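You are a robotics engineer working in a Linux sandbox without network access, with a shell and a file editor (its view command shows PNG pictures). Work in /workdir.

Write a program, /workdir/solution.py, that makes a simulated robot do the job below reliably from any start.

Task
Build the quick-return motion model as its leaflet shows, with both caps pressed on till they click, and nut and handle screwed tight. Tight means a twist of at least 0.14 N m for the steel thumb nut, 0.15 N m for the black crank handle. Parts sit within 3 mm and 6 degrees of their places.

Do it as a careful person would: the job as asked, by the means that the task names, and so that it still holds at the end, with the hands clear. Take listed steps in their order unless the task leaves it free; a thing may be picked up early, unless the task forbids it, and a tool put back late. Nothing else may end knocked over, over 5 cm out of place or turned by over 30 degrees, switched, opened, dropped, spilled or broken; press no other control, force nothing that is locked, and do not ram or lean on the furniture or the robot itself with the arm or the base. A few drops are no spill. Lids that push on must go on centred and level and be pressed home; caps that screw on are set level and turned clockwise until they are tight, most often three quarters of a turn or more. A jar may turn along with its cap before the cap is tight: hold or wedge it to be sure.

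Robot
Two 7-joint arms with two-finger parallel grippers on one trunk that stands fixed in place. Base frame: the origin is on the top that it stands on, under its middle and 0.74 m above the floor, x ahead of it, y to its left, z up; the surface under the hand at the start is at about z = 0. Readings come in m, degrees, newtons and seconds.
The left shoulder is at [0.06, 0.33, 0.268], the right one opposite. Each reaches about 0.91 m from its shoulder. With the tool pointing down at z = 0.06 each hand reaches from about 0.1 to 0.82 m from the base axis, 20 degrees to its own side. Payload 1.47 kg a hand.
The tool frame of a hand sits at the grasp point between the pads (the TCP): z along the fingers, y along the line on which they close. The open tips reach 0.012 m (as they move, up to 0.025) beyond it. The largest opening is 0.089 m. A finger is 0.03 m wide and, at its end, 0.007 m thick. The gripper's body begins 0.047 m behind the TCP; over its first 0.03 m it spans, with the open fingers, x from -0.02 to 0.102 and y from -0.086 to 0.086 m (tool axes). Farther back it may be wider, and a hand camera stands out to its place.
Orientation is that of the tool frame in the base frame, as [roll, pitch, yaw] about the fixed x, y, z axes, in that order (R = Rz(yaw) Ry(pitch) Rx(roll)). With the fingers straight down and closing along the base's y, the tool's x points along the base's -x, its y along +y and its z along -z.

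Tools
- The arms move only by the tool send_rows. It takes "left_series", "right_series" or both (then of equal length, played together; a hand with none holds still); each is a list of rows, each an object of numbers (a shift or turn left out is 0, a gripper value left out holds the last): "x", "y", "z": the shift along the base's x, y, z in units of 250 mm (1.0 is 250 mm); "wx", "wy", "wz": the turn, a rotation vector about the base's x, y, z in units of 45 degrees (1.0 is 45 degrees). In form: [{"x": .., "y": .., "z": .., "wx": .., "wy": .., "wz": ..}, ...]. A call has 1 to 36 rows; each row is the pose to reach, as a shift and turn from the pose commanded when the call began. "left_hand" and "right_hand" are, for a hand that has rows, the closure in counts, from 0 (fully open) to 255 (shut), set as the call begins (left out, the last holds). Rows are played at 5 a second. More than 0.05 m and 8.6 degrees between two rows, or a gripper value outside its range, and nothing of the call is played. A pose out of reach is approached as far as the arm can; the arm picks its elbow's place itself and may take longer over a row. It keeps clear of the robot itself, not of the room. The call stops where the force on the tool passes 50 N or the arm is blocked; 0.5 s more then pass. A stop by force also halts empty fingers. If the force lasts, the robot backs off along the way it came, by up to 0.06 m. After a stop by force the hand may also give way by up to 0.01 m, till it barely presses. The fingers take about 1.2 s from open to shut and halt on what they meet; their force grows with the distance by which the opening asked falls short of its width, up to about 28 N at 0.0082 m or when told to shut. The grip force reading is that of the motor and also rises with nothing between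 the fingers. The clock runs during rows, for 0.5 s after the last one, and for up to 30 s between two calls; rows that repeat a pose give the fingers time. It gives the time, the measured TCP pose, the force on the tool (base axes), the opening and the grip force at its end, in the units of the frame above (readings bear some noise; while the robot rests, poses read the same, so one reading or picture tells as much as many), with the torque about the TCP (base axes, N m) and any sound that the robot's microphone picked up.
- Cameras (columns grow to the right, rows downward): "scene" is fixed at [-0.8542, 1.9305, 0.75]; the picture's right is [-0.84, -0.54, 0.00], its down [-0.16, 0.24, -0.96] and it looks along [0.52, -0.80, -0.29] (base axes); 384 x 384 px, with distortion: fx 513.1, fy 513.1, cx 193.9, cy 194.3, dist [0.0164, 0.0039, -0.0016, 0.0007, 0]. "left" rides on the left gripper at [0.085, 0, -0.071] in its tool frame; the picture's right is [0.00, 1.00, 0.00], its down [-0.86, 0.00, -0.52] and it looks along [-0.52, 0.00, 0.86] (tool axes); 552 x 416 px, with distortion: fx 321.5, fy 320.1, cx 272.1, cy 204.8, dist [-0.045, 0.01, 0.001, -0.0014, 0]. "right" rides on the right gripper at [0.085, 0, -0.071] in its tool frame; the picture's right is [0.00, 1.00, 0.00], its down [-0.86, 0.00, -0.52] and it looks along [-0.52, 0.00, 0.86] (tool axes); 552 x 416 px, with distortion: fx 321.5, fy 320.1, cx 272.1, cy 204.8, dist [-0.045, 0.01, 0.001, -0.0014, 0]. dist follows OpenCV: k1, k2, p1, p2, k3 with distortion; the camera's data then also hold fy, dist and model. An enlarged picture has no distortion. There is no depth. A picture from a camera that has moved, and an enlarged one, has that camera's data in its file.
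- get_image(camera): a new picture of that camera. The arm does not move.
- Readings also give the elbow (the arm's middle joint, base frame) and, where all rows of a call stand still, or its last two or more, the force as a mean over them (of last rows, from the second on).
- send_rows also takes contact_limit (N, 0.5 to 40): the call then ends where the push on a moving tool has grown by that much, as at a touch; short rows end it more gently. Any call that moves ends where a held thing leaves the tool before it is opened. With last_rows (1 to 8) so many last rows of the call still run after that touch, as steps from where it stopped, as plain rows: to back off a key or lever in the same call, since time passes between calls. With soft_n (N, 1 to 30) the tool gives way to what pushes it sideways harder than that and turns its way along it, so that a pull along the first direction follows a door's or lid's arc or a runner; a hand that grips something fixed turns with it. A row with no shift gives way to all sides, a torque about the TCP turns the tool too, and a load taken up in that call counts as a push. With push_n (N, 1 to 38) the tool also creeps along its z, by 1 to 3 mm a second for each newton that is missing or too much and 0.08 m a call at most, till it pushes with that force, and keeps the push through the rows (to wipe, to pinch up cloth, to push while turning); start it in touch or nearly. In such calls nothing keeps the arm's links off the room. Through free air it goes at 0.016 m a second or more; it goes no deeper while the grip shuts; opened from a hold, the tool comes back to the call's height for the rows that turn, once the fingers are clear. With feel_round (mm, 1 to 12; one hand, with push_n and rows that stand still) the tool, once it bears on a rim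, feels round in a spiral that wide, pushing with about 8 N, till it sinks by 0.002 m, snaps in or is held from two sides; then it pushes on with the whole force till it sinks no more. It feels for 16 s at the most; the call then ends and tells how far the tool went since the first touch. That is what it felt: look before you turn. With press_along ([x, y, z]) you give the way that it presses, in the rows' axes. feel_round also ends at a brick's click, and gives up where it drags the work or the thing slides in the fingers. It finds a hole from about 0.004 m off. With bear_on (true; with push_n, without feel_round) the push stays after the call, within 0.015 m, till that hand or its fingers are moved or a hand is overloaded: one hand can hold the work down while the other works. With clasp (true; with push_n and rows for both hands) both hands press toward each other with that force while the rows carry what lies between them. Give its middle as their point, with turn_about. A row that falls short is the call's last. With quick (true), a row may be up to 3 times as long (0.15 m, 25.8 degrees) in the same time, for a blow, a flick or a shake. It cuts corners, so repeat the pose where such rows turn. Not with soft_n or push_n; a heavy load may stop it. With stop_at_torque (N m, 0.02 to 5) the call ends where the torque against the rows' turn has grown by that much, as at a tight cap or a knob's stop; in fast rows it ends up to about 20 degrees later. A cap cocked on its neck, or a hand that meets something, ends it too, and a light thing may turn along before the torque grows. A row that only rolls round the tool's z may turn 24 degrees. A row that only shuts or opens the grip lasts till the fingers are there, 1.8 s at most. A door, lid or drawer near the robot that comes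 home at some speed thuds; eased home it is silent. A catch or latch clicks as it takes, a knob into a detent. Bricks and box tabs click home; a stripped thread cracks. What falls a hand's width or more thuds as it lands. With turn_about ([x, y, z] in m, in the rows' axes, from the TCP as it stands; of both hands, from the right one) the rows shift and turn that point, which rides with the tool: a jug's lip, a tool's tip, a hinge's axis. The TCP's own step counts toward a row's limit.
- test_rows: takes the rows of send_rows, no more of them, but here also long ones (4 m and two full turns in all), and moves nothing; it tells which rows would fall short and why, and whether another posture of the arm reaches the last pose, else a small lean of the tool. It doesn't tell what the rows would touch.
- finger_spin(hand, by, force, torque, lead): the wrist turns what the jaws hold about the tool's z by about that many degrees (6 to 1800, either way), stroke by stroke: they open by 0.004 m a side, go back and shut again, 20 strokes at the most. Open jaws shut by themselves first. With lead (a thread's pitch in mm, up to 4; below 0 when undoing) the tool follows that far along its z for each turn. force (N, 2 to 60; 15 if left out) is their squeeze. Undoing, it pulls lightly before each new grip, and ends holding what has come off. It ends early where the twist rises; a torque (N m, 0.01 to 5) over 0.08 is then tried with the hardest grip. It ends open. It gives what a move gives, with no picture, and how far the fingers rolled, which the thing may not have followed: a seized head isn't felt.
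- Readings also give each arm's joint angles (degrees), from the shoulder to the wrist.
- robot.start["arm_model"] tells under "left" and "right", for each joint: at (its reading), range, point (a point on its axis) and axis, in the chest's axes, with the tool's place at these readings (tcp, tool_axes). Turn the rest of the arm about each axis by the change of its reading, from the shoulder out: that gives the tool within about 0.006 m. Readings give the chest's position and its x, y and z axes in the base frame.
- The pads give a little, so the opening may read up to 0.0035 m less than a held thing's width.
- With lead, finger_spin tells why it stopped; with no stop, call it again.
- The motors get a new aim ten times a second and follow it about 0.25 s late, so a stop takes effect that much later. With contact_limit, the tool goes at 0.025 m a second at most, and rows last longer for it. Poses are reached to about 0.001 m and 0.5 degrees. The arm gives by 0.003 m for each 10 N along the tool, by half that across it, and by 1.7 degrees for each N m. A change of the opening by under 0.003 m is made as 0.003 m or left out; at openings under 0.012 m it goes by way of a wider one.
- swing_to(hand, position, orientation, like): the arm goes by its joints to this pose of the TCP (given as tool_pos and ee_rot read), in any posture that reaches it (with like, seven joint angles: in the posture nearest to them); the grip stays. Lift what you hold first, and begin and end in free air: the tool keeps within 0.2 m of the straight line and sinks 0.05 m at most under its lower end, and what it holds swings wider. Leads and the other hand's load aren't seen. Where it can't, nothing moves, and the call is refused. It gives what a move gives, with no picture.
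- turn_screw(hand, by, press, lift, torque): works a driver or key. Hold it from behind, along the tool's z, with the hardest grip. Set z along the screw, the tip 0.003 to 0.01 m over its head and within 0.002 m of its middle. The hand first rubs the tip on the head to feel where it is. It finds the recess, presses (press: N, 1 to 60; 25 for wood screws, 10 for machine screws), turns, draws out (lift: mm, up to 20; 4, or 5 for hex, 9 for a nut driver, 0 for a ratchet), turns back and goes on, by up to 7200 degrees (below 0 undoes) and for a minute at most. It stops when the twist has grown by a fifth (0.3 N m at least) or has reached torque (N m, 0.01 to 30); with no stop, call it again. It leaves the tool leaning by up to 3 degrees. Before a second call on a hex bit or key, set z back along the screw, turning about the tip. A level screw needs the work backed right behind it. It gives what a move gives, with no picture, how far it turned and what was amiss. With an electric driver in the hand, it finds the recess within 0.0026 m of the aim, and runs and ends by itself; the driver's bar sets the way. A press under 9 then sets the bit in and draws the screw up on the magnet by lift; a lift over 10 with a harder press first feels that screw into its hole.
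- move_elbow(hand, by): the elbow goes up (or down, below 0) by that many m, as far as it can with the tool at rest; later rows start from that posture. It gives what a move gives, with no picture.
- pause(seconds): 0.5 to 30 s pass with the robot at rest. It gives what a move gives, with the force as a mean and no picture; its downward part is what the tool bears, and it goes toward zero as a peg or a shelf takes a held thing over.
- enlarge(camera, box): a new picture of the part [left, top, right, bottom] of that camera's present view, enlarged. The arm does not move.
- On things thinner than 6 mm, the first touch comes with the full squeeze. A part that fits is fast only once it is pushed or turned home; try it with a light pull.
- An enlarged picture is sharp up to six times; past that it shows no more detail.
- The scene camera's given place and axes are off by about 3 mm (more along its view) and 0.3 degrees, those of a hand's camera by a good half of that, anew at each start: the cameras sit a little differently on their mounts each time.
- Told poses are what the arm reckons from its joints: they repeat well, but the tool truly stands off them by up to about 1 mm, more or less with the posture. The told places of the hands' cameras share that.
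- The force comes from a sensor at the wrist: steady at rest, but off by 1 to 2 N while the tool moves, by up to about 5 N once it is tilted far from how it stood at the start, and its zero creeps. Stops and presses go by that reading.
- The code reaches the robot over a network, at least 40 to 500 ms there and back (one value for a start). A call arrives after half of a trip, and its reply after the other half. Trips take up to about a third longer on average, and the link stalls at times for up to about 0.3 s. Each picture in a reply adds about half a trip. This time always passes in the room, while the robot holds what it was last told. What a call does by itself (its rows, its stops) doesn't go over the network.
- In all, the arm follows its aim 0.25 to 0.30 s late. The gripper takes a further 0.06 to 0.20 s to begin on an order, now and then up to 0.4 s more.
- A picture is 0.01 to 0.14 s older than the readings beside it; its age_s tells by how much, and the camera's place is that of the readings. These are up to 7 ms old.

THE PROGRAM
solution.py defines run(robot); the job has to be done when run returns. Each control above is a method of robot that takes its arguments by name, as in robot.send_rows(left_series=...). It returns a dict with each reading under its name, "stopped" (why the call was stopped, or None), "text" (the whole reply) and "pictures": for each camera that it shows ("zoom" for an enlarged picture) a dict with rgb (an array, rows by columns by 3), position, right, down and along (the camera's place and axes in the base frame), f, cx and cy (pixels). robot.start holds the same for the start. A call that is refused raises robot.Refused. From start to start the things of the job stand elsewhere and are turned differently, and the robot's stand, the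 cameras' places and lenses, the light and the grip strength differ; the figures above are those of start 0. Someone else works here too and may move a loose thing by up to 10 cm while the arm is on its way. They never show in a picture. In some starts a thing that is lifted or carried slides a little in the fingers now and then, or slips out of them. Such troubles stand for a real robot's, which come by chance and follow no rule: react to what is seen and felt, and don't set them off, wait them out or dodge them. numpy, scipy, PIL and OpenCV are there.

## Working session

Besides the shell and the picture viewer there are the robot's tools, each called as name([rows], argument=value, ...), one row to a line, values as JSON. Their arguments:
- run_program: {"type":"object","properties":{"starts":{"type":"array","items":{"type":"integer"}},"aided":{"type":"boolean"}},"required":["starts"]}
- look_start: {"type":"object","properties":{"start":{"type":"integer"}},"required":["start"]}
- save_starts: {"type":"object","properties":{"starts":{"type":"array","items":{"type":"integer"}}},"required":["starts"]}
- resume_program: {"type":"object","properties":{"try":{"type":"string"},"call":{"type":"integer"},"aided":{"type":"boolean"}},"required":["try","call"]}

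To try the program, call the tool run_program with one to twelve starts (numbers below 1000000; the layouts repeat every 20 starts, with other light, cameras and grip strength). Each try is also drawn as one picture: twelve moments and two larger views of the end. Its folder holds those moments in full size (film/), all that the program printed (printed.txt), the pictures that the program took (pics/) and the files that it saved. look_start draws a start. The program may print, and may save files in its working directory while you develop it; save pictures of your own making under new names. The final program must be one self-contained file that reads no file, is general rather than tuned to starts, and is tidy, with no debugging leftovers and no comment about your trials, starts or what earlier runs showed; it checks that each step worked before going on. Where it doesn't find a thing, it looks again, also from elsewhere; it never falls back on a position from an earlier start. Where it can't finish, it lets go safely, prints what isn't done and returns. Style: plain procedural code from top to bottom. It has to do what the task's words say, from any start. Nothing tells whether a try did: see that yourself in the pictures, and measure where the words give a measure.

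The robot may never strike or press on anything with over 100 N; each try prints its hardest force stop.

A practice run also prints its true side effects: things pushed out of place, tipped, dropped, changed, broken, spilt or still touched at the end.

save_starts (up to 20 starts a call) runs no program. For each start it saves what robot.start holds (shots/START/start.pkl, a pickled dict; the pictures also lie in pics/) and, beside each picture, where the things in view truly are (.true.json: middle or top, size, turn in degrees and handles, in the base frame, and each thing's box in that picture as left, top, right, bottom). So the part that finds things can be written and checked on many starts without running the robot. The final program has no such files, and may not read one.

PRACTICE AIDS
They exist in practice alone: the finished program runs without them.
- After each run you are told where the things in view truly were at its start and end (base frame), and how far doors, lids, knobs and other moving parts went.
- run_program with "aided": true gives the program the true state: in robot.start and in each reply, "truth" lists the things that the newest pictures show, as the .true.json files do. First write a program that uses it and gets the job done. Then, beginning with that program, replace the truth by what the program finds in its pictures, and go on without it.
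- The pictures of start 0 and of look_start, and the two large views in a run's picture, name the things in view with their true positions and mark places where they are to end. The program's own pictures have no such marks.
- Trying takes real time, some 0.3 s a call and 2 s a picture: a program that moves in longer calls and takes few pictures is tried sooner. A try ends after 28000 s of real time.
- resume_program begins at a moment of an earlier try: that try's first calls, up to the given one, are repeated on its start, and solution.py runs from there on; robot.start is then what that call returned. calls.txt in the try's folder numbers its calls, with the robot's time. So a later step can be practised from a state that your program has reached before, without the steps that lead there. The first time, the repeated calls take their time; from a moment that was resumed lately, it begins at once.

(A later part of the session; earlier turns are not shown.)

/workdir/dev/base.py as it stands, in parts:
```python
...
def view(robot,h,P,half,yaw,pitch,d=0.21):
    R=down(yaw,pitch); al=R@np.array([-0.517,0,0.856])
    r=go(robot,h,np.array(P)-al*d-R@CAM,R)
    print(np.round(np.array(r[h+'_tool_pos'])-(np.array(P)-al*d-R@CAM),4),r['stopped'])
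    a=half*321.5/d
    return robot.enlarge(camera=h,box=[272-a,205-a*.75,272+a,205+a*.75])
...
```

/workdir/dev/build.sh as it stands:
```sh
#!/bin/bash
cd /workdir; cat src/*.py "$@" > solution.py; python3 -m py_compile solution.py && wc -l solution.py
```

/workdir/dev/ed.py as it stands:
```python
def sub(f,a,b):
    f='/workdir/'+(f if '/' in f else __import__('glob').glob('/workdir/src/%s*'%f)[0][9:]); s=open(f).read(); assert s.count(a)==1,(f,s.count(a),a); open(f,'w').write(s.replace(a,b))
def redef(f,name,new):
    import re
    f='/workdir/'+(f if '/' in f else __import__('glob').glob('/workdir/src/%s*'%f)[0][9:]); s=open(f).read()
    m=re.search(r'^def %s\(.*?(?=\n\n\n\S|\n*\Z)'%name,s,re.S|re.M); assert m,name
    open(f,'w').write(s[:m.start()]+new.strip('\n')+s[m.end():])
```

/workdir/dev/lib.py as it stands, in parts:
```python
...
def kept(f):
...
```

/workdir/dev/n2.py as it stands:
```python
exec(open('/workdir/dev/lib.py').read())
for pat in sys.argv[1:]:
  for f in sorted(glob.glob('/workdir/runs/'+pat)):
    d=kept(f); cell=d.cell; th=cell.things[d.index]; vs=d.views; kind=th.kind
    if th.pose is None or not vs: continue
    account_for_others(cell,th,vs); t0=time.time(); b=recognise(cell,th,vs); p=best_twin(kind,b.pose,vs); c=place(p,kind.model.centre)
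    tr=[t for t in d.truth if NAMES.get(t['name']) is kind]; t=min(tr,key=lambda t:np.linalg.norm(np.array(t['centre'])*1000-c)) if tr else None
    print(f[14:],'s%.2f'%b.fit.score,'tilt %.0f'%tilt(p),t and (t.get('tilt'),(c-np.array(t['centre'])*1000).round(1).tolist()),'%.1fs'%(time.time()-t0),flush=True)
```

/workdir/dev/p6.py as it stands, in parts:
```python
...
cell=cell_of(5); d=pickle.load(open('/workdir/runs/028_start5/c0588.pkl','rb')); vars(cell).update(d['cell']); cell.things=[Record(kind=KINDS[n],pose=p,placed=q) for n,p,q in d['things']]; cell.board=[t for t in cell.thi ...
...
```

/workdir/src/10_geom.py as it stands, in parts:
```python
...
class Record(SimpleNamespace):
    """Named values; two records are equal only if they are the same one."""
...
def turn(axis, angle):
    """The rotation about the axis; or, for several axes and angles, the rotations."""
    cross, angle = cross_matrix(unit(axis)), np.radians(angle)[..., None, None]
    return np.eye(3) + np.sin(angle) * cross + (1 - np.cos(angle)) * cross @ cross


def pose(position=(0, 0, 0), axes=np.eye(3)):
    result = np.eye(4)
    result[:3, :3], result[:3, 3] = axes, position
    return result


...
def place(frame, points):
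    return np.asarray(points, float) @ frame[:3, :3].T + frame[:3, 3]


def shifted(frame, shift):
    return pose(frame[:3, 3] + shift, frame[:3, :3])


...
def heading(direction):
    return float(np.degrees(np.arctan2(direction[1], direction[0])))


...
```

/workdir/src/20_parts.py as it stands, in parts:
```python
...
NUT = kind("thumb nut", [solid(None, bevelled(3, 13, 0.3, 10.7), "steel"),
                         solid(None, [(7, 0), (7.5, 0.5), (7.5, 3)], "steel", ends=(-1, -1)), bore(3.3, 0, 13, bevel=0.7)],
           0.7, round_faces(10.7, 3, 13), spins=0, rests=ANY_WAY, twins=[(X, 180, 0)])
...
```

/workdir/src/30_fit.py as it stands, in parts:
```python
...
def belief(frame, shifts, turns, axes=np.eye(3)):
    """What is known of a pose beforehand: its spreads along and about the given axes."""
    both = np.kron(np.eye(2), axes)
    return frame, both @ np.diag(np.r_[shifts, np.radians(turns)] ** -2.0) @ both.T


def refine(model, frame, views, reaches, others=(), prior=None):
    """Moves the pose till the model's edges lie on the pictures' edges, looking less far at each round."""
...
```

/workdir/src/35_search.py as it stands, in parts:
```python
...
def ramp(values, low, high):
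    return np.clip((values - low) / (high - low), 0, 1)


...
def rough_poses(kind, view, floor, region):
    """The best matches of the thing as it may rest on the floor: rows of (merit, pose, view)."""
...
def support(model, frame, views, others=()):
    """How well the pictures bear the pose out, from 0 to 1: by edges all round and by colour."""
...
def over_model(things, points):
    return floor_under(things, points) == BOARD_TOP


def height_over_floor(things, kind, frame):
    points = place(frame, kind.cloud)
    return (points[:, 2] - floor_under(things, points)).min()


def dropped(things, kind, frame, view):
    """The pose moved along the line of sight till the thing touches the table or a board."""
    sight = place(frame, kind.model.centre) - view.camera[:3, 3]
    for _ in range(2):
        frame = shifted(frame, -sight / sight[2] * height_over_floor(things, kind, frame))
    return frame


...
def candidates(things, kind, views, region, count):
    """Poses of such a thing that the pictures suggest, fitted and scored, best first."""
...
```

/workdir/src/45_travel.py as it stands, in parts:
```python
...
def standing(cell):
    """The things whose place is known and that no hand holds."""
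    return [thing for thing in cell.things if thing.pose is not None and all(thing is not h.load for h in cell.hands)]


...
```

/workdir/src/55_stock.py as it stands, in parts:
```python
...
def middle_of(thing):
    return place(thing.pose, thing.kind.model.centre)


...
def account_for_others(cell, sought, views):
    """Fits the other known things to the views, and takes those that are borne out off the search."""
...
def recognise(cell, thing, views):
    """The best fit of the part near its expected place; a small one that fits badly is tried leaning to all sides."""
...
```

```bash
cd /workdir && cp -r src /tmp/src_bak4 && cat > /tmp/e1.py <<'EOF'
exec(open('/workdir/dev/ed.py').read())
redef('35','fitted','''def scored(things, kind, frame, views, lean):
    """The thing at a pose near the given one that is fitted to all the views, with its score."""
    frame = refine(kind.model, frame, views, (3, 1.5, 0.8, 0.5),
                   prior=belief(frame, (9, 9, 0.5 if kind.fixed else 2.5), (lean, lean, 20)))
    fit, height = support(kind.model, frame, views), height_over_floor(things, kind, frame)
    fit.score *= (0.93 if lean > 1 else 1) * (0.85 if frame[2, 2] < 0 and not kind.flips else 1)
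    if not over_model(things, place(frame, [kind.model.centre]))[0]:
        fit.score *= ramp(height, -12, -2.5) * (0.7 + 0.3 * ramp(height, 20, 11))
    return Record(kind=kind, pose=frame, fit=fit, placed=False)


def best_of(found):
    return max(found, key=lambda thing: thing.fit.score)


def fitted(things, kind, frame, view, views, lean):
    """A rough pose from one view, fitted to all the views and scored; lean is how much it may tilt."""
    perched = over_model(things, place(frame, [kind.model.centre]))[0]
    frame = frame if perched else dropped(things, kind, frame, view)
    frame = refine(kind.model, frame, [view], (3, 1.5), prior=belief(frame, (9, 9, 0.3), (lean, lean, 20)))
    frame = frame if perched else dropped(things, kind, frame, view)
    sight = view.camera[:3, 3] - place(frame, kind.model.centre)
    return best_of(scored(things, kind, shifted(frame, lift * sight / sight[2]), views, lean)
                   for lift in ((0,) if kind.fixed else (0, -6, 6) if perched else (0, 9)))
''')
redef('55','recognise','''def recognise(cell, thing, views):
    """The best fit of the part near its expected place; a small one that fits badly is tried leaning to all sides."""
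    kind, things, centre = thing.kind, standing(cell), middle_of(thing)
    found = candidates(things, kind, views, lambda points: np.linalg.norm((points - centre)[:, :2], axis=1) < 34, 6)
    best = best_of(found + [fitted(things, kind, thing.pose, views[0], views, 20)])
    if kind.model.radius < 25:
        for tilt in (25, 45):
            leans = [turn(Z, angle) @ turn(Y, tilt) @ rest for rest in kind.rests for angle in range(0, 360, 45)]
            frames = [pose(middle_of(best) - axes @ kind.model.centre, axes) for axes in leans if best.fit.score < 0.45]
            best = best_of([best] + [scored(things, kind, frame, views, 20) for frame in frames])
    return best
''')
EOF
python3 /tmp/e1.py && dev/build.sh dev/t_log.py && python3 dev/n2.py '035_start43/k*insp_thumb*' '029_start3/k*insp_thumb*' 2>&1 | head -50; grep -n "inspect thumb" runs/035_start43/log.txt | head -30; cat dev/n3.py
```

```text
2557 solution.py
035_start43/k0067_insp_thumb_nut.pkl s0.25 tilt 12 (42, [4.2, 0.2, 1.1]) 3.7s
035_start43/k0080_insp_thumb_nut.pkl s0.13 tilt 90 (42, [64.1, -28.4, 1.5]) 3.6s
035_start43/k0085_insp_thumb_nut.pkl s0.19 tilt 90 (42, [-101.5, -175.4, 10.4]) 4.1s
035_start43/k0089_insp_thumb_nut.pkl s0.23 tilt 94 (42, [-105.0, -174.5, 2.0]) 3.9s
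035_start43/k0093_insp_thumb_nut.pkl s0.18 tilt 87 (42, [-105.1, -167.8, 26.8]) 4.0s
035_start43/k0125_insp_thumb_nut.pkl s0.22 tilt 96 (42, [-102.4, -175.6, 6.0]) 4.0s
035_start43/k0129_insp_thumb_nut.pkl s0.23 tilt 90 (42, [-100.9, -175.2, 11.2]) 3.9s
035_start43/k0133_insp_thumb_nut.pkl s0.25 tilt 87 (42, [-100.0, -166.2, 6.4]) 3.9s
035_start43/k0137_insp_thumb_nut.pkl s0.17 tilt 87 (42, [-153.5, -158.6, 30.7]) 4.1s
035_start43/k0211_insp_thumb_nut.pkl s0.18 tilt 92 (42, [-112.0, -187.9, 51.9]) 4.0s
035_start43/k0215_insp_thumb_nut.pkl s0.19 tilt 92 (42, [-141.7, -174.2, 27.5]) 4.1s
035_start43/k0219_insp_thumb_nut.pkl s0.21 tilt 89 (42, [-100.8, -166.5, 9.2]) 4.1s
035_start43/k0663_insp_thumb_nut.pkl s0.25 tilt 90 (41, [-213.4, -309.1, 48.9]) 4.0s
035_start43/k0669_insp_thumb_nut.pkl s0.13 tilt 96 (41, [63.4, -32.5, 0.9]) 3.4s
035_start43/k0673_insp_thumb_nut.pkl s0.22 tilt 88 (41, [-214.8, -311.4, 44.6]) 4.1s
035_start43/k0679_insp_thumb_nut.pkl s0.27 tilt 6 (41, [-213.8, -302.3, 50.8]) 4.0s
035_start43/k0713_insp_thumb_nut.pkl s0.18 tilt 90 (41, [-169.4, -248.8, 11.0]) 3.9s
035_start43/k0717_insp_thumb_nut.pkl s0.22 tilt 96 (41, [-102.3, -175.3, 6.1]) 3.9s
035_start43/k0721_insp_thumb_nut.pkl s0.22 tilt 90 (41, [-105.6, -165.7, 9.4]) 3.9s
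035_start43/k0725_insp_thumb_nut.pkl s0.15 tilt 90 (41, [-140.9, -282.8, 41.2]) 3.8s
035_start43/k0799_insp_thumb_nut.pkl s0.23 tilt 22 (41, [-313.3, -308.4, 4.1]) 4.1s
035_start43/k0804_insp_thumb_nut.pkl s0.24 tilt 90 (41, [-298.7, -287.2, 37.3]) 4.0s
035_start43/k0808_insp_thumb_nut.pkl s0.22 tilt 90 (41, [-101.1, -175.3, 9.7]) 4.0s
035_start43/k0812_insp_thumb_nut.pkl s0.20 tilt 90 (41, [-99.2, -166.8, 8.7]) 4.1s
029_start3/k0074_insp_thumb_nut.pkl s0.42 tilt 43 (42, [-0.3, -0.3, 0.3]) 3.5s
029_start3/k0078_insp_thumb_nut.pkl s0.11 tilt 94 (42, [-260.9, 126.7, 5.8]) 3.6s
029_start3/k0091_insp_thumb_nut.pkl s0.14 tilt 89 (42, [60.9, -29.3, 0.6]) 3.5s
029_start3/k0096_insp_thumb_nut.pkl s0.19 tilt 89 (42, [-144.8, -176.3, 45.1]) 4.1s
029_start3/k0100_insp_thumb_nut.pkl s0.23 tilt 90 (42, [-100.5, -176.6, 11.6]) 4.1s
029_start3/k0104_insp_thumb_nut.pkl s0.20 tilt 90 (42, [-137.4, -175.7, 47.0]) 3.6s
029_start3/k0136_insp_thumb_nut.pkl s0.22 tilt 90 (42, [-101.0, -175.6, 10.2]) 3.9s
029_start3/k0140_insp_thumb_nut.pkl s0.21 tilt 90 (42, [-104.9, -166.5, 9.2]) 3.9s
029_start3/k0144_insp_thumb_nut.pkl s0.22 tilt 86 (42, [-102.1, -166.9, 25.9]) 3.5s
029_start3/k0148_insp_thumb_nut.pkl s0.18 tilt 90 (42, [-148.9, -175.2, 12.2]) 3.8s
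029_start3/k0225_insp_thumb_nut.pkl s0.09 tilt 96 (42, [-172.5, -441.7, 21.3]) 2.5s
029_start3/k0229_insp_thumb_nut.pkl s0.12 tilt 101 (42, [-257.2, -419.2, -0.7]) 2.9s
029_start3/k0233_insp_thumb_nut.pkl s0.10 tilt 97 (42, [-306.8, -420.7, 7.8]) 3.3s
029_start3/k0237_insp_thumb_nut.pkl s0.10 tilt 74 (42, [-189.2, -441.3, 10.5]) 2.9s
029_start3/k0677_insp_thumb_nut.pkl s0.14 tilt 89 (41, [62.7, -29.1, 0.3]) 3.3s
029_start3/k0681_insp_thumb_nut.pkl s0.27 tilt 19 (41, [-211.3, -303.7, 51.9]) 4.0s
029_start3/k0687_insp_thumb_nut.pkl s0.18 tilt 90 (41, [-167.7, -250.1, 24.4]) 3.7s
029_start3/k0691_insp_thumb_nut.pkl s0.20 tilt 92 (41, [-140.5, -175.7, 11.0]) 3.8s
029_start3/k0724_insp_thumb_nut.pkl s0.20 tilt 90 (41, [-156.0, -278.8, 36.8]) 3.7s
029_start3/k0729_insp_thumb_nut.pkl s0.14 tilt 91 (41, [-209.9, -327.3, 36.1]) 3.8s
029_start3/k0734_insp_thumb_nut.pkl s0.17 tilt 92 (41, [-156.1, -278.8, 37.0]) 3.7s
029_start3/k0739_insp_thumb_nut.pkl s0.18 tilt 129 (41, [-205.5, -303.7, 43.6]) 3.9s
029_start3/k0813_insp_thumb_nut.pkl s0.21 tilt 74 (41, [-312.4, -311.3, 40.6]) 3.9s
029_start3/k0818_insp_thumb_nut.pkl s0.24 tilt 12 (41, [-312.5, -311.3, 45.4]) 3.8s
029_start3/k0822_insp_thumb_nut.pkl s0.27 tilt 90 (41, [-297.9, -287.1, 37.7]) 4.0s
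029_start3/k0827_insp_thumb_nut.pkl s0.23 tilt 88 (41, [-296.3, -287.0, 39.7]) 4.2s
2:  67  100  inspect thumb nut False [525.4 306.5  10.9] s0.17 err [ 1.4 -0.5  0.9] tilt 90/42 cpu 3.4
3:  80  120  inspect thumb nut False [602.7 293.3  11.1] s0.01 err [ 78.7 -13.7   1.1] tilt 75/42 cpu 3.3
4:  85  130  inspect thumb nut False [422.1 128.5  32.9] s0.13 err [-101.9 -178.5   22.9] tilt 90/42 cpu 4.7
5:  89  139  inspect thumb nut False [421.6 131.2  20.8] s0.18 err [-102.4 -175.8   10.8] tilt 98/42 cpu 4.9
6:  93  149  inspect thumb nut False [412.2 124.6  49.6] s0.09 err [-111.8 -182.4   39.6] tilt 70/42 cpu 4.6
7: 125  185  inspect thumb nut False [422.3 133.4  20.8] s0.08 err [-101.7 -173.6   10.8] tilt 80/42 cpu 4.7
8: 129  194  inspect thumb nut False [414.7 136.9  34.8] s0.08 err [-109.3 -170.1   24.8] tilt 80/42 cpu 4.6
9: 133  203  inspect thumb nut False [411.  138.4  46.6] s0.04 err [-113.  -168.6   36.6] tilt 90/42 cpu 4.6
10: 137  212  inspect thumb nut False [376.3 142.   59.3] s0.03 err [-147.7 -165.    49.3] tilt 90/42 cpu 4.5
11: 211  289  inspect thumb nut False [411.1 130.6  20.2] s0.11 err [-112.9 -176.4   10.2] tilt 90/42 cpu 4.5
12: 215  299  inspect thumb nut False [371.6 145.5  35.3] s0.06 err [-152.4 -161.5   25.3] tilt 90/42 cpu 4.7
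13: 219  310  inspect thumb nut False [415.4 139.4  34.5] s0.07 err [-108.6 -167.6   24.5] tilt 86/42 cpu 4.6
228: 663 1122  inspect thumb nut False [295.7  -6.6  16.3] s0.04 err [-228.3 -313.6    6.3] tilt 30/41 cpu 4.6
229: 669 1136  inspect thumb nut False [602.8 292.4  11.1] s0.02 err [ 78.8 -14.6   1.1] tilt 75/41 cpu 3.3
230: 673 1144  inspect thumb nut False [307.   -1.7  45.6] s0.05 err [-217.  -308.7   35.6] tilt 14/41 cpu 4.6
231: 679 1158  inspect thumb nut False [309.1   3.4  57.8] s0.13 err [-214.9 -303.6   47.8] tilt 0/41 cpu 4.6
232: 713 1196  inspect thumb nut False [364.9  27.5  42.5] s0.10 err [-159.1 -279.5   32.5] tilt 90/41 cpu 4.4
233: 717 1206  inspect thumb nut False [421.7 133.1  20.6] s0.12 err [-102.3 -173.9   10.6] tilt 80/41 cpu 4.5
234: 721 1215  inspect thumb nut False [412.5 136.8  48.7] s0.07 err [-111.5 -170.2   38.7] tilt 120/41 cpu 4.4
235: 725 1224  inspect thumb nut False [363.7  32.5  21.7] s0.04 err [-160.3 -274.5   11.7] tilt 90/41 cpu 4.4
236: 799 1297  inspect thumb nut False [208.6   0.1  44.8] s0.16 err [-315.4 -306.9   34.8] tilt 16/41 cpu 5.1
237: 804 1311  inspect thumb nut False [204.4  11.   15. ] s0.08 err [-319.6 -296.     5. ] tilt 0/41 cpu 4.9
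238: 808 1321  inspect thumb nut False [413.4 132.7  21.4] s0.10 err [-110.6 -174.3   11.4] tilt 90/41 cpu 4.9
239: 812 1331  inspect thumb nut False [418.  138.5  33.8] s0.06 err [-106.  -168.5   23.8] tilt 81/41 cpu 4.9
exec(open('/workdir/dev/lib.py').read())
d=kept('/workdir/runs/035_start43/k0067_insp_thumb_nut.pkl'); cell=d.cell; th=cell.things[d.index]; vs=d.views; kind=NUT
account_for_others(cell,th,vs)
c=np.array([523.7,306.8,10.2]); R=turn(Z,-2)@turn(Y,42); g=pose(c-R@kind.model.centre,R)
g=refine(kind.model,g,vs,(2.5,1.5,0.8,0.5),prior=belief(g,(5,5,3),(20,20,20))); f=support(kind.model,g,vs); print(f,tilt(g),place(g,kind.model.centre))
print(recognise(cell,th,vs).fit)
def crop(v,im,k): 
    p=(project(v,c)[0]*k).astype(int); return im[max(p[1]-200,0):p[1]+200,max(p[0]-200,0):p[0]+200]
sheet([crop(v,draw(v,it,2),2) for it in ([],[(kind.model,g)]) for v in vs])
```

```bash
cd /workdir && cat > dev/n4.py <<'EOF'
exec(open('/workdir/dev/lib.py').read())
for f in ('035_start43/k0067_insp_thumb_nut.pkl','029_start3/k0074_insp_thumb_nut.pkl'):
  d=kept('/workdir/runs/'+f); cell=d.cell; th=cell.things[d.index]; vs=d.views; kind=NUT
  account_for_others(cell,th,vs); things=standing(cell); centre=middle_of(th)
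  found = candidates(things, kind, vs, lambda points: np.linalg.norm((points - centre)[:, :2], axis=1) < 34, 6)
  print('prior',centre,[(round(float(t.fit.score),2),middle_of(t).round(1).tolist(),round(tilt(t.pose))) for t in found[:6]])
  for c in (centre,middle_of(found[0]),np.array([523.7,306.8,10.2])):
   for reaches in ((3,1.5,0.8,0.5),(4,2.5,1.5,0.8,0.5),(6,4,2.5,1.5,0.8,0.5)):
    res=[]; t0=time.time()
    for tl in (25,45):
      for a in range(0,360,45):
        R=turn(Z,a)@turn(Y,tl); g=pose(c-R@kind.model.centre,R)
        g=refine(kind.model,g,vs,reaches,prior=belief(g,(5,5,3),(20,20,20))); ft=support(kind.model,g,vs); res.append((ft.score,tl,a,g))
    res.sort(key=lambda r:-r[0]); print(c.round(1),reaches,['%.2f/%d/%d'%r[:3] for r in res[:4]],'%.1f'%(time.time()-t0))
  R=turn(X,40); import copy
  k2=Record(**{**vars(kind),'rests':[turn(X,40)]})
  globals()['resting_turns']=lambda kind,rest: np.array([turn(Z,15*i)@rest for i in range(24 if abs(rest[2,2])<0.9 else 1)])
  for v in vs:
    rp=sorted(rough_poses(k2,v,8,lambda points: np.linalg.norm((points - centre)[:, :2], axis=1) < 34),key=lambda r:-r[0])[:2]
    rq=sorted(rough_poses(kind,v,8,lambda points: np.linalg.norm((points - centre)[:, :2], axis=1) < 34),key=lambda r:-r[0])[:2]
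    for r in rp+rq: 
        t=fitted(things,kind,r[1],v,vs,20); print('rough %.2f'%r[0],place(r[1],kind.model.centre).round(1),'tilt %.0f head %.0f'%(tilt(r[1]),heading(r[1][:3,2])),'-> %.2f'%t.fit.score,middle_of(t).round(1),round(tilt(t.pose)))
EOF
python3 dev/n4.py
```

```text
prior [525.44 306.48  10.94] [(0.23, [528.1, 307.0, 9.2], 8), (0.23, [528.7, 307.0, 8.3], 0), (0.19, [530.5, 307.3, 13.3], 57), (0.19, [532.3, 309.0, 20.0], 90), (0.18, [528.1, 308.1, 18.4], 162), (0.14, [526.6, 306.9, 6.6], 180)]
[525.4 306.5  10.9] (3, 1.5, 0.8, 0.5) ['0.52/45/0', '0.52/25/0', '0.52/25/315', '0.51/25/45'] 0.7
[525.4 306.5  10.9] (4, 2.5, 1.5, 0.8, 0.5) ['0.52/45/0', '0.52/25/0', '0.52/25/45', '0.52/25/315'] 0.8
[525.4 306.5  10.9] (6, 4, 2.5, 1.5, 0.8, 0.5) ['0.30/45/45', '0.30/25/90', '0.30/45/0', '0.29/45/90'] 0.9
[528.1 307.    9.2] (3, 1.5, 0.8, 0.5) ['0.27/25/0', '0.27/25/315', '0.26/25/45', '0.26/25/180'] 0.7
[528.1 307.    9.2] (4, 2.5, 1.5, 0.8, 0.5) ['0.30/45/45', '0.28/25/45', '0.27/25/315', '0.27/25/0'] 0.9
[528.1 307.    9.2] (6, 4, 2.5, 1.5, 0.8, 0.5) ['0.30/45/45', '0.27/25/45', '0.27/25/90', '0.27/25/0'] 0.9
[523.7 306.8  10.2] (3, 1.5, 0.8, 0.5) ['0.52/45/0', '0.52/25/0', '0.52/45/45', '0.52/25/315'] 0.6
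[523.7 306.8  10.2] (4, 2.5, 1.5, 0.8, 0.5) ['0.52/45/0', '0.52/25/0', '0.52/45/45', '0.52/45/315'] 0.7
[523.7 306.8  10.2] (6, 4, 2.5, 1.5, 0.8, 0.5) ['0.52/45/0', '0.52/25/315', '0.52/45/315', '0.52/25/0'] 0.8
rough 0.77 [530.5 307.   17.5] tilt 40 head 165 -> 0.22 [530.5 306.6   7.8] 38
rough 0.76 [530.7 310.2  17.5] tilt 40 head -120 -> 0.22 [528.7 309.4  16.5] 22
rough 0.77 [528.9 308.6  14.5] tilt 0 head 0 -> 0.24 [528.1 307.    9.3] 8
rough 0.76 [527.2 307.1  14.5] tilt 180 head -90 -> 0.13 [527.4 307.    8.3] 178
rough 0.74 [540.3 312.   17.5] tilt 40 head 165 -> 0.13 [532.9 310.1   6.6] 23
rough 0.74 [528.1 307.4  17.5] tilt 40 head 30 -> 0.48 [523.2 307.    9.2] 42
rough 0.76 [531.5 309.1  14.5] tilt 0 head 0 -> 0.46 [523.3 306.8   8.9] 40
rough 0.71 [541.1 315.9  18.7] tilt 90 head -165 -> 0.09 [536.7 312.3  10.5] 78
prior [525.76 307.35   9.21] [(0.23, [526.5, 305.2, 9.4], 21), (0.21, [527.0, 306.5, 7.2], 0), (0.2, [527.7, 305.8, 13.2], 68), (0.18, [528.7, 308.0, 18.1], 90), (0.13, [527.9, 306.4, 14.4], 180), (0.12, [529.2, 306.7, 17.6], 172)]
[525.8 307.3   9.2] (3, 1.5, 0.8, 0.5) ['0.46/45/315', '0.45/45/0', '0.45/25/0', '0.45/25/315'] 0.6
[525.8 307.3   9.2] (4, 2.5, 1.5, 0.8, 0.5) ['0.45/45/315', '0.45/45/0', '0.45/25/0', '0.45/25/270'] 0.7
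[525.8 307.3   9.2] (6, 4, 2.5, 1.5, 0.8, 0.5) ['0.45/45/315', '0.45/25/0', '0.45/25/315', '0.32/45/0'] 0.8
[526.5 305.2   9.4] (3, 1.5, 0.8, 0.5) ['0.34/25/0', '0.31/25/45', '0.31/45/45', '0.25/25/90'] 0.6
[526.5 305.2   9.4] (4, 2.5, 1.5, 0.8, 0.5) ['0.32/25/0', '0.31/25/45', '0.31/45/45', '0.24/25/135'] 0.7
[526.5 305.2   9.4] (6, 4, 2.5, 1.5, 0.8, 0.5) ['0.45/25/315', '0.32/45/45', '0.31/25/45', '0.31/25/0'] 0.9
[523.7 306.8  10.2] (3, 1.5, 0.8, 0.5) ['0.46/45/0', '0.45/45/315', '0.45/25/0', '0.45/25/315'] 0.6
[523.7 306.8  10.2] (4, 2.5, 1.5, 0.8, 0.5) ['0.46/45/0', '0.45/45/315', '0.45/25/0', '0.45/25/315'] 0.7
[523.7 306.8  10.2] (6, 4, 2.5, 1.5, 0.8, 0.5) ['0.46/45/0', '0.45/25/0', '0.45/45/315', '0.45/25/315'] 0.8
rough 0.74 [523.4 306.2  17.5] tilt 40 head -0 -> 0.42 [523.7 306.7  10.2] 43
rough 0.54 [528.5 312.3  17.5] tilt 40 head 75 -> 0.07 [527.6 312.4   7.7] 48
rough 0.76 [528.2 307.5  14.5] tilt 0 head 0 -> 0.20 [528.9 306.7  12.7] 11
rough 0.73 [528.1 305.9  14.5] tilt 180 head -90 -> 0.12 [527.5 306.5   7.5] 176
rough 0.74 [536.3 307.1  17.5] tilt 40 head 165 -> 0.17 [531.5 304.6   9.9] 37
rough 0.54 [537.7 284.   17.5] tilt 40 head 180 -> 0.08 [537.1 282.5  18.5] 50
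rough 0.78 [531.5 308.1  14.5] tilt 0 head 0 -> 0.29 [524.8 304.9   9.4] 35
rough 0.74 [537.7 306.1  18.7] tilt 90 head 180 -> 0.12 [532.9 302.8  11.3] 88
```

```bash
cd /workdir && cat > /tmp/e1.py <<'EOF'
exec(open('/workdir/dev/ed.py').read())
redef('55','recognise','''def recognise(cell, thing, views):
    """The best fit of the part near its expected place; a small one that fits badly is tried leaning to all sides."""
    kind, things, centre = thing.kind, standing(cell), middle_of(thing)
    found = candidates(things, kind, views, lambda points: np.linalg.norm((points - centre)[:, :2], axis=1) < 34, 6)
    best = best_of(found + [fitted(things, kind, thing.pose, views[0], views, 20)])
    for shift in (5, 2) if kind.model.radius < 25 else ():
        leans = itertools.product([turn(Z, angle) for angle in range(0, 360, 45) if best.fit.score < 0.45], kind.rests)
        frames = [pose(middle_of(best), side) @ pose(-shift * X, turn(Y, 35) @ rest) @ pose(-kind.model.centre)
                  for side, rest in leans]
        best = best_of([best] + [scored(things, kind, frame, views, 20) for frame in frames])
    return best
''')
EOF
python3 /tmp/e1.py && dev/build.sh dev/t_log.py && (python3 dev/n2.py '035_start43/k*insp_thumb*' > /tmp/o1 & python3 dev/n2.py '029_start3/k*insp_thumb*' > /tmp/o2; wait; cat /tmp/o1 /tmp/o2 | awk '{print $1,$2,$4,$6,$7,$8}' | sed 's/_insp_thumb_nut.pkl//' | sort -k2,2r | head -12); nproc; free -g | head -2
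```

```text
2557 solution.py
035_start43/k0067 s0.49 42 [-0.8, 0.0, -0.9])
029_start3/k0074 s0.42 43 [-0.3, -0.3, 0.2])
029_start3/k0822 s0.27 90 [-297.9, -287.1, 37.7])
029_start3/k0681 s0.26 22 [-210.1, -300.6, 56.3])
035_start43/k0663 s0.26 20 [-212.5, -304.3, 52.3])
035_start43/k0679 s0.26 6 [-213.7, -302.0, 50.8])
029_start3/k0818 s0.24 12 [-312.5, -311.3, 45.4])
035_start43/k0133 s0.24 87 [-100.7, -166.2, 8.1])
035_start43/k0804 s0.24 90 [-298.7, -287.2, 37.3])
029_start3/k0100 s0.23 90 [-100.5, -176.6, 11.6])
029_start3/k0827 s0.23 88 [-296.3, -287.0, 39.7])
035_start43/k0129 s0.23 90 [-100.9, -175.2, 11.2])
2
               total        used        free      shared  buff/cache   available
Mem:               3           0           3           0           0           3
```

```bash
cd /workdir && grep -n "TRAVEL FAILED" runs/035_start50/log.txt | head -3; n=$(grep -n "TRAVEL FAILED" runs/035_start50/log.txt | head -1 | cut -d: -f1); sed -n "$((n-8)),$((n+30))p" runs/035_start50/log.txt | cut -c1-190; cat src/40_arm.py
```

```text
242: 559 1195   TRAVEL FAILED right [ 425.9 -147.3   72.4] -> [ 336.5 -171.9   96.8] lean 0 yaw 90
243: 559 1195   TRAVEL FAILED right [ 425.9 -147.3   72.4] -> [ 336.5 -196.9   71.8] lean 0 yaw 90
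244: 559 1195   TRAVEL FAILED right [ 425.9 -147.3   72.4] -> [ 336.5 -196.9   96.8] lean 0 yaw 90
 539 1164  seated True e0.19 d [ 0.5  1.9 -0. ] truth vs seat err [-1.  -2.8 -0.1] tilt 0/0
 539 1164 STEP double arrow 0
 545 1171  inspect double arrow True [ 369.4 -402.4   14.2] s0.65 err [0.4 0.6 0.2] tilt 0/0 cpu 1.0
 545 1171  plan right cost 0.96 open +18 pitch 0 lean 0 yaw -6 at [0.  0.  1.5] cpu 0.5
 550 1179   adjust True res [-0.02, -0.16, 0.06] 0.31
 552 1184   advance left -0.7 F [-0.1  0.6 -0.6] off [-0.02, -0.12]
 553 1186  grip True w 13.3/13.0
 557 1190   load e0.70 d [0.22, -0.06, 1.34] [ 0.  -0.1 -0.1] err [0.5 0.4 0.1] tilt 0/0 cpu 0.2
 559 1195   TRAVEL FAILED right [ 425.9 -147.3   72.4] -> [ 336.5 -171.9   96.8] lean 0 yaw 90
 559 1195   TRAVEL FAILED right [ 425.9 -147.3   72.4] -> [ 336.5 -196.9   71.8] lean 0 yaw 90
 559 1195   TRAVEL FAILED right [ 425.9 -147.3   72.4] -> [ 336.5 -196.9   96.8] lean 0 yaw 90
 559 1195   TRAVEL FAILED right [ 425.9 -147.3   72.4] -> [ 311.5 -172.    96.8] lean 0 yaw 90
 559 1195   TRAVEL FAILED right [ 425.9 -147.3   72.4] -> [ 336.4 -146.9  126.8] lean 0 yaw 90
 559 1195   TRAVEL FAILED right [ 425.9 -147.3   72.4] -> [ 356.5 -171.9   71.8] lean 0 yaw 90
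 559 1195   TRAVEL FAILED right [ 425.9 -147.3   72.4] -> [ 336.5 -171.9  126.8] lean 0 yaw 90
 559 1195   TRAVEL FAILED right [ 425.9 -147.3   72.4] -> [ 336.3 -121.9  126.8] lean 0 yaw 90
 559 1195   TRAVEL FAILED right [ 425.9 -147.3   72.4] -> [ 356.5 -196.9   71.8] lean 0 yaw 90
 559 1195   TRAVEL FAILED right [ 425.9 -147.3   72.4] -> [ 311.5 -197.    96.8] lean 0 yaw 90
 559 1195   TRAVEL FAILED right [ 425.9 -147.3   72.4] -> [ 311.4 -147.   126.8] lean 0 yaw 90
 559 1195   TRAVEL FAILED right [ 425.9 -147.3   72.4] -> [ 311.5 -172.   126.8] lean 0 yaw 90
 559 1195   TRAVEL FAILED right [ 425.9 -147.3   72.4] -> [ 311.3 -122.   126.8] lean 0 yaw 90
 559 1195   TRAVEL FAILED right [ 425.9 -147.3   72.4] -> [ 311.5 -197.   126.8] lean 0 yaw 90
 559 1195   TRAVEL FAILED right [ 425.9 -147.3   72.4] -> [311.2 -97.  126.8] lean 0 yaw 90
 559 1195   TRAVEL FAILED right [ 425.9 -147.3   72.4] -> [311.2 -72.  126.8] lean 0 yaw 90
 559 1195   TRAVEL FAILED right [ 425.9 -147.3   72.4] -> [336.2 -96.9 126.8] lean 0 yaw 90
 561 1226   seat True board e0.49 d[0.7 0.4 0.2] cpu 0.1
 566 1234   load e0.71 d [-0.03, 0.01, 0.03] [-0.  -0.   0.1] err [-0.5 -0.1 -1. ] tilt 0/0 cpu 0.2
 567 1236   adjust True res [0.34, -1.2, 0.02] 0.21
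 568 1241    . send_rows {'contact_limit': 5} | row 17 (right hand): TOUCH {} at [ 382.1 -147.5   43.6] F [0.1, 1.9, -0.1] M [-0.08, -0.04, 0.0] w 12.7 rot [-179.8, 0.0, 89.7] 
 568 1241   advance left 2.5 F [ 0.1  1.9 -0.1] off [0.24, -0.3]
 568 1241   slide_on True short 0 height 0.5 goal z 43.1 err [-0.2 -0.  -0.5] tilt 0/0
 577 1252   true_pose e0.74 d [-0.1  0.2  0.2] [-0.1 -0.2 -0.3] err [-0.3  0.2 -0.2] tilt 0/0 arm [0]
 577 1252  seated True e0.73 d [-0.1  0.2  0. ] truth vs seat err [-0.2 -0.  -0.5] tilt 0/0
 577 1252 STEP curved arrow 0
 583 1260  inspect curved arrow True [ 511.4 -398.7   13.5] s0.68 err [-0.6  0.3 -0.5] tilt 0/0 cpu 1.0
 583 1260  plan right cost 1.92 open +18 pitch 0 lean 0 yaw -40 at [-26.7 -57.3   2.5] cpu 0.5
 587 1267   adjust True res [-0.3, -0.07, 0.17] 0.31
 589 1272   advance left 0.5 F [ 0.3  0.2 -0.4] off [0.31, 0.11]
 590 1274  grip True w 15.2/14.6


# ---------------------------------------------------------------- the arms and the room

OPEN, APART = 88.9, 24.0
LENS = np.array([85.0, 0.0, -70.5])
SIGHT = unit([-0.517, 0.0, 0.856])
MAST = np.array([[(-110, -50, -9), (50, 50, 52)], [(-110, -38, 52), (38, 38, 91)], [(-110, -22, 91), (69, 22, 105)],
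                 [(-220, -25, 105), (12, 25, 900)]], float)
MAST_BAR = np.array(list(itertools.product((17, 30, 43, 56, 69), range(-22, 23, 11), (91, 105))), float)
CORNERS = np.array(list(itertools.product((False, True), repeat=3)))


class Slip(Exception):
    """A part has left the fingers unasked."""


def pointing_down(yaw, lean=0.0):
    """Tool axes with the camera on the side given by yaw; a positive lean turns the camera's view downward."""
    return turn(Z, yaw) @ turn(Y, -lean) @ np.diag([1.0, -1.0, -1.0])


def finger_tip(width):
    """How far the finger tips reach beyond the tool point at this opening."""
    return np.sqrt(55.0 ** 2 - (width / 2 - 9) ** 2) - 29.5


@functools.cache
def hand_boxes(width):
    """The hand as boxes (low corner, high corner) in the tool's frame; the first two are the pads."""
    tip, gap = finger_tip(width), width / 2
    finger = [[(-15.5, gap, tip - 40), (15.5, gap + 7, tip)],
              [(-8, gap + 7, tip - 42), (8, gap + 14, tip - 9)],
              [(-14, gap, tip - 55), (14, gap + 22, tip - 39)],
              [(-7, 30, -88), (7, 54 + 0.38 * width, tip - 52)]]
    boxes = [np.sort(np.array(box, float) * (1, side, 1), axis=0) for box in finger for side in (1, -1)]
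    return np.array(boxes + [[(-25, -52, -80), (25, 52, -46)], [(-38, -52, -175), (38, 52, -80)],
                             [(-56, -17, -119), (-28, 17, -81)], [(76, -13, -99), (112, 13, -63)],
                             [(30, -6, -124), (80, 6, -86)]])


def box_corners(boxes):
    return np.where(CORNERS, boxes[..., 1:, :], boxes[..., :1, :])


def box_gaps(boxes, points):
    """The distance from each point to the nearest box; negative inside one."""
    beyond = np.maximum(boxes[:, None, 0] - points, points - boxes[:, None, 1])
    return (np.linalg.norm(np.maximum(beyond, 0), axis=2) + np.minimum(beyond.max(2), 0)).min(0)


def new_hand(name, start):
    chain, chest = start["arm_model"][name], np.array(start["chest position"]) * 1000
    return Record(name=name, zero=np.array(chain["at"]), limits=np.array(chain["range"]), axes=unit(chain["axis"]),
                  points=np.array(chain["point"]) * 1000 + chest, outward=1 if name == "left" else -1,
                  home=pose(np.array(chain["tcp"]) * 1000 + chest,
                            Rotation.from_matrix(np.transpose(chain["tool_axes"])).as_matrix()),
                  focal=start["pictures"][name]["f"],
                  centre=(start["pictures"][name]["cx"], start["pictures"][name]["cy"]), load=None, tint=np.ones(3),
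                  calibrated=False, bearing=False, shunned=[],
                  mount=pose(LENS, np.c_[Y, np.cross(SIGHT, Y), SIGHT]))


def other_hand(cell, hand):
    return cell.hands[hand is cell.hands[0]]


def release(hand):
    """Counts the held part as left where it is."""
    if hand.load is not None:
        hand.load.pose, hand.load = hand.tool @ hand.in_hand, None


def take_readings(cell, reply):
    for hand in cell.hands:
        hand.tool = pose(np.array(reply[hand.name + "_tool_pos"]) * 1000,
                         Rotation.from_euler("xyz", reply[hand.name + "_ee_rot"], degrees=True).as_matrix())
        hand.joints = np.array(reply[hand.name + "_joint angles"])
        hand.width = reply[hand.name + "_gripper_width"] * 1000
        hand.force = np.array(reply[hand.name + "_contact_force"])
        hand.moment = np.array(reply[hand.name + "_moment"])
    cell.heard += str(reply.get("heard", ""))
    for hand in cell.hands:
        if hand.load is not None and abs(hand.width - hand.squeezed) > 4:
            thing = hand.load
            release(hand)
            raise Slip(thing)
    return reply


def arm_chain(hand, joints):
    """The tool's pose, and a point on and the direction of each joint's axis."""
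    links = np.tile(np.eye(4), (7, 1, 1))
    links[:, :3, :3] = turn(hand.axes, joints - hand.zero)
    links[:, :3, 3] = hand.points - np.einsum("kij,kj->ki", links[:, :3, :3], hand.points)
    links = np.array(list(itertools.accumulate(links, np.matmul)))
    return (links[-1] @ hand.home, np.einsum("kij,kj->ki", links[:, :3, :3], hand.points) + links[:, :3, 3],
            np.einsum("kij,kj->ki", links[:, :3, :3], hand.axes))


def posture(hand, goal, twist=0.0, near=None, slack=6.0):
    """Joint angles that reach the goal with the upper arm twisted as given, slack within their limits, or None."""
    if near is None:
        bearing = -hand.outward * heading(place(goal, (0, 0, -247)) - hand.points[0])
        roll = bearing + hand.outward * heading(goal[:3, 0] - goal[:3, 2] * goal[2, 0])
        near = np.array([bearing - 0.8 * twist, 0, twist, 110, 0, 70, roll])
    joints, moving = np.array(near, float), [0, 1, 3, 4, 5, 6]
    for _ in range(16):
        tool, points, axes = arm_chain(hand, joints)
        miss = np.append(goal[:3, 3] - tool[:3, 3], 300 * cv2.Rodrigues(goal[:3, :3] @ tool[:3, :3].T)[0])
        if np.linalg.norm(miss) < 0.3:
            joints = (joints + 180) % 360 - 180
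            room = np.minimum(joints - hand.limits[:, 0], hand.limits[:, 1] - joints)
            return joints if room.min() > slack else None
        effect = np.vstack([np.einsum("kij,kj->ik", cross_matrix(axes), tool[:3, 3] - points), 300 * axes.T])[:, moving]
        step = np.degrees(np.linalg.solve(effect.T @ effect + 60 * np.eye(6), effect.T @ miss))
        joints[moving] += step / max(1, np.abs(step).max() / 25)
    return None


def arm_balls(hand, joints):
    """Centres and radii of balls that fill the arm from the shoulder to the gripper, and the tool's pose."""
    tool, points, _ = arm_chain(hand, joints)
    spine = np.array([points[1], points[2], points[3], points[4], points[6], place(tool, (0, 0, -110))])
    centres, index, _ = spread(spine[:-1], spine[1:], 40)
    return centres, np.array([85.0, 80.0, 80.0, 60.0, 52.0])[index], tool


def hand_points(hand, tool, width):
    """Corners of the hand and points of what it holds."""
    points = box_corners(hand_boxes(round(width))).reshape(-1, 3)
    if hand.load is not None:
        points = np.vstack([points, place(hand.in_hand, hand.load.kind.cloud[::25])])
    return place(tool, points)


def room_gap(cell, hand, joints, width):
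    """How far the arm stays from the table and the things on it, the walls, the shelf, the mast and the arms' bases."""
    centres, radii, tool = arm_balls(hand, joints)
    extras = hand_points(hand, tool, width)
    points, sizes = np.vstack([centres, extras]), np.r_[radii, np.zeros(len(extras))]
    walls = np.array([[(735, -2e3, -9), (2e3, 2e3, 2e3)], [(-2e3, -2e3, -9), (2e3, cell.wall, 2e3)],
                      [(490, -2e3, 640), (2e3, 2e3, 2e3)]])
    leaflet = np.array([[(0, -cell.leaflet_reach, 0), (150, cell.leaflet_reach, 300)]])
    gaps = np.min([box_gaps(walls, points), box_gaps(MAST, place(inverse(cell.mast), points)),
                   box_gaps(leaflet, place(inverse(cell.leaflet @ pose(axes=turn(Y, LEAFLET_LEAN))), points)),
                   np.linalg.norm(points - other_hand(cell, hand).points[0], axis=1) - 95], axis=0)
    feet = np.array([arm.points[0] * (1, 1, 0) + (0, 0, z) for arm in cell.hands for z in range(20, 280, 40)])
    own = np.linalg.norm(points[len(centres) - 4:, None] - feet, axis=2).min(1) - 52 - sizes[len(centres) - 4:]
    bar = box_gaps(hand_boxes(round(width)), place(inverse(tool) @ cell.mast, MAST_BAR))
    low = centres[:, 2] - radii < 75
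    things = [(box_gaps(thing.kind.model.bounds[None], place(inverse(thing.pose), centres[low])) - radii[low]).min()
              for thing in (standing(cell) if low.any() else ())]
    return min((gaps - sizes).min(), own.min(), bar.min(), (centres[:, 2] - radii).min() - 20, *things)


def arms_gap(hand, joints, other, other_joints):
    """How far the two arms beyond their shoulders, and what they hold, stay from each other."""
    balls = []
    for arm, angles in ((hand, joints), (other, other_joints)):
        centres, radii, tool = arm_balls(arm, angles)
        extras = hand_points(arm, tool, arm.width)[::3]
        balls.append((np.vstack([centres[3:], extras]), np.r_[np.minimum(radii[3:], 60), np.full(len(extras), 12.0)]))
    (mine, my_radii), (theirs, their_radii) = balls
    return (np.linalg.norm(mine[:, None] - theirs, axis=2) - my_radii[:, None] - their_radii).min()


def is_close(hand, goal):
    return bool(np.linalg.norm((goal - hand.tool)[:3, 3]) < 160 and turn_size(goal[:3, :3] @ hand.tool[:3, :3].T) < 25)


def reach(cell, hand, goal, width, margin=6.0, spare=0.0, stops=()):
    """Joint angles for the goal that keep the margin from the room and let the wrist turn by spare, or None.

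    The same posture has to serve at the stops nearby: rows of (tool pose, opening).
    """
    def has_room(joints, opening):
        return (joints is not None and room_gap(cell, hand, joints, opening) > margin
                and not (other.bearing and arms_gap(hand, joints, other, other.joints) < APART))

    if np.linalg.norm(place(goal, (0, 0, -247)) - hand.points[0]) > 720:
        return None
    other = other_hand(cell, hand)
    for twist in [None] * is_close(hand, goal) + [0, 35, -35, 70, -70]:
        joints = posture(hand, goal, near=hand.joints) if twist is None else posture(hand, goal, twist)
        if joints is None or abs(joints[6]) > 171 - spare or any(np.abs(joints - bad).max() < 8 for bad in hand.shunned):
            continue
        if has_room(joints, width) and all(has_room(posture(hand, stop, near=joints), opening) for stop, opening in stops):
            return joints
    return None


def rows_along(poses, origin):
    """Poses as rows of send_rows: shifts and turns from the origin."""
    rows = []
    for frame in poses:
        shift = (frame[:3, 3] - origin[:3, 3]) / 250
        rotation = Rotation.from_matrix(frame[:3, :3] @ origin[:3, :3].T).as_rotvec(degrees=True) / 45
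        rows.append(dict(zip(("x", "y", "z", "wx", "wy", "wz"), map(float, np.r_[shift, rotation]))))
    return rows


def between(first, last, share):
    rotation = Rotation.from_matrix(last[:3, :3] @ first[:3, :3].T).as_rotvec()
    return pose(first[:3, 3] + share * (last[:3, 3] - first[:3, 3]),
                Rotation.from_rotvec(share * rotation).as_matrix() @ first[:3, :3])


def move(cell, hand, goal, step=30.0, width=None, rest=0, **options):
    """Moves the tool in a straight line, step mm a row; the fingers go to the width as it starts."""
    origin = hand.tool
    count = max(np.linalg.norm(goal[:3, 3] - origin[:3, 3]) / step, turn_size(goal[:3, :3] @ origin[:3, :3].T) / min(step, 7))
    count = int(np.clip(np.ceil(count), 1, 36 - rest))
    rows = rows_along([between(origin, goal, (i + 1) / count) for i in range(count)] + [goal] * rest, origin)
    if width is not None:
        options[hand.name + "_hand"] = int(np.clip(round(255 * (1 - width / OPEN)), 0, 255))
    return take_readings(cell, cell.robot.send_rows(**{hand.name + "_series": rows}, **options))


def set_fingers(cell, hand, width):
    return move(cell, hand, hand.tool, width=width)


def swing(cell, hand, goal, joints):
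    angles = Rotation.from_matrix(goal[:3, :3]).as_euler("xyz", degrees=True)
    return take_readings(cell, cell.robot.swing_to(hand=hand.name, position=(goal[:3, 3] / 1000).tolist(),
                                                   orientation=angles.tolist(), like=joints.tolist()))
```

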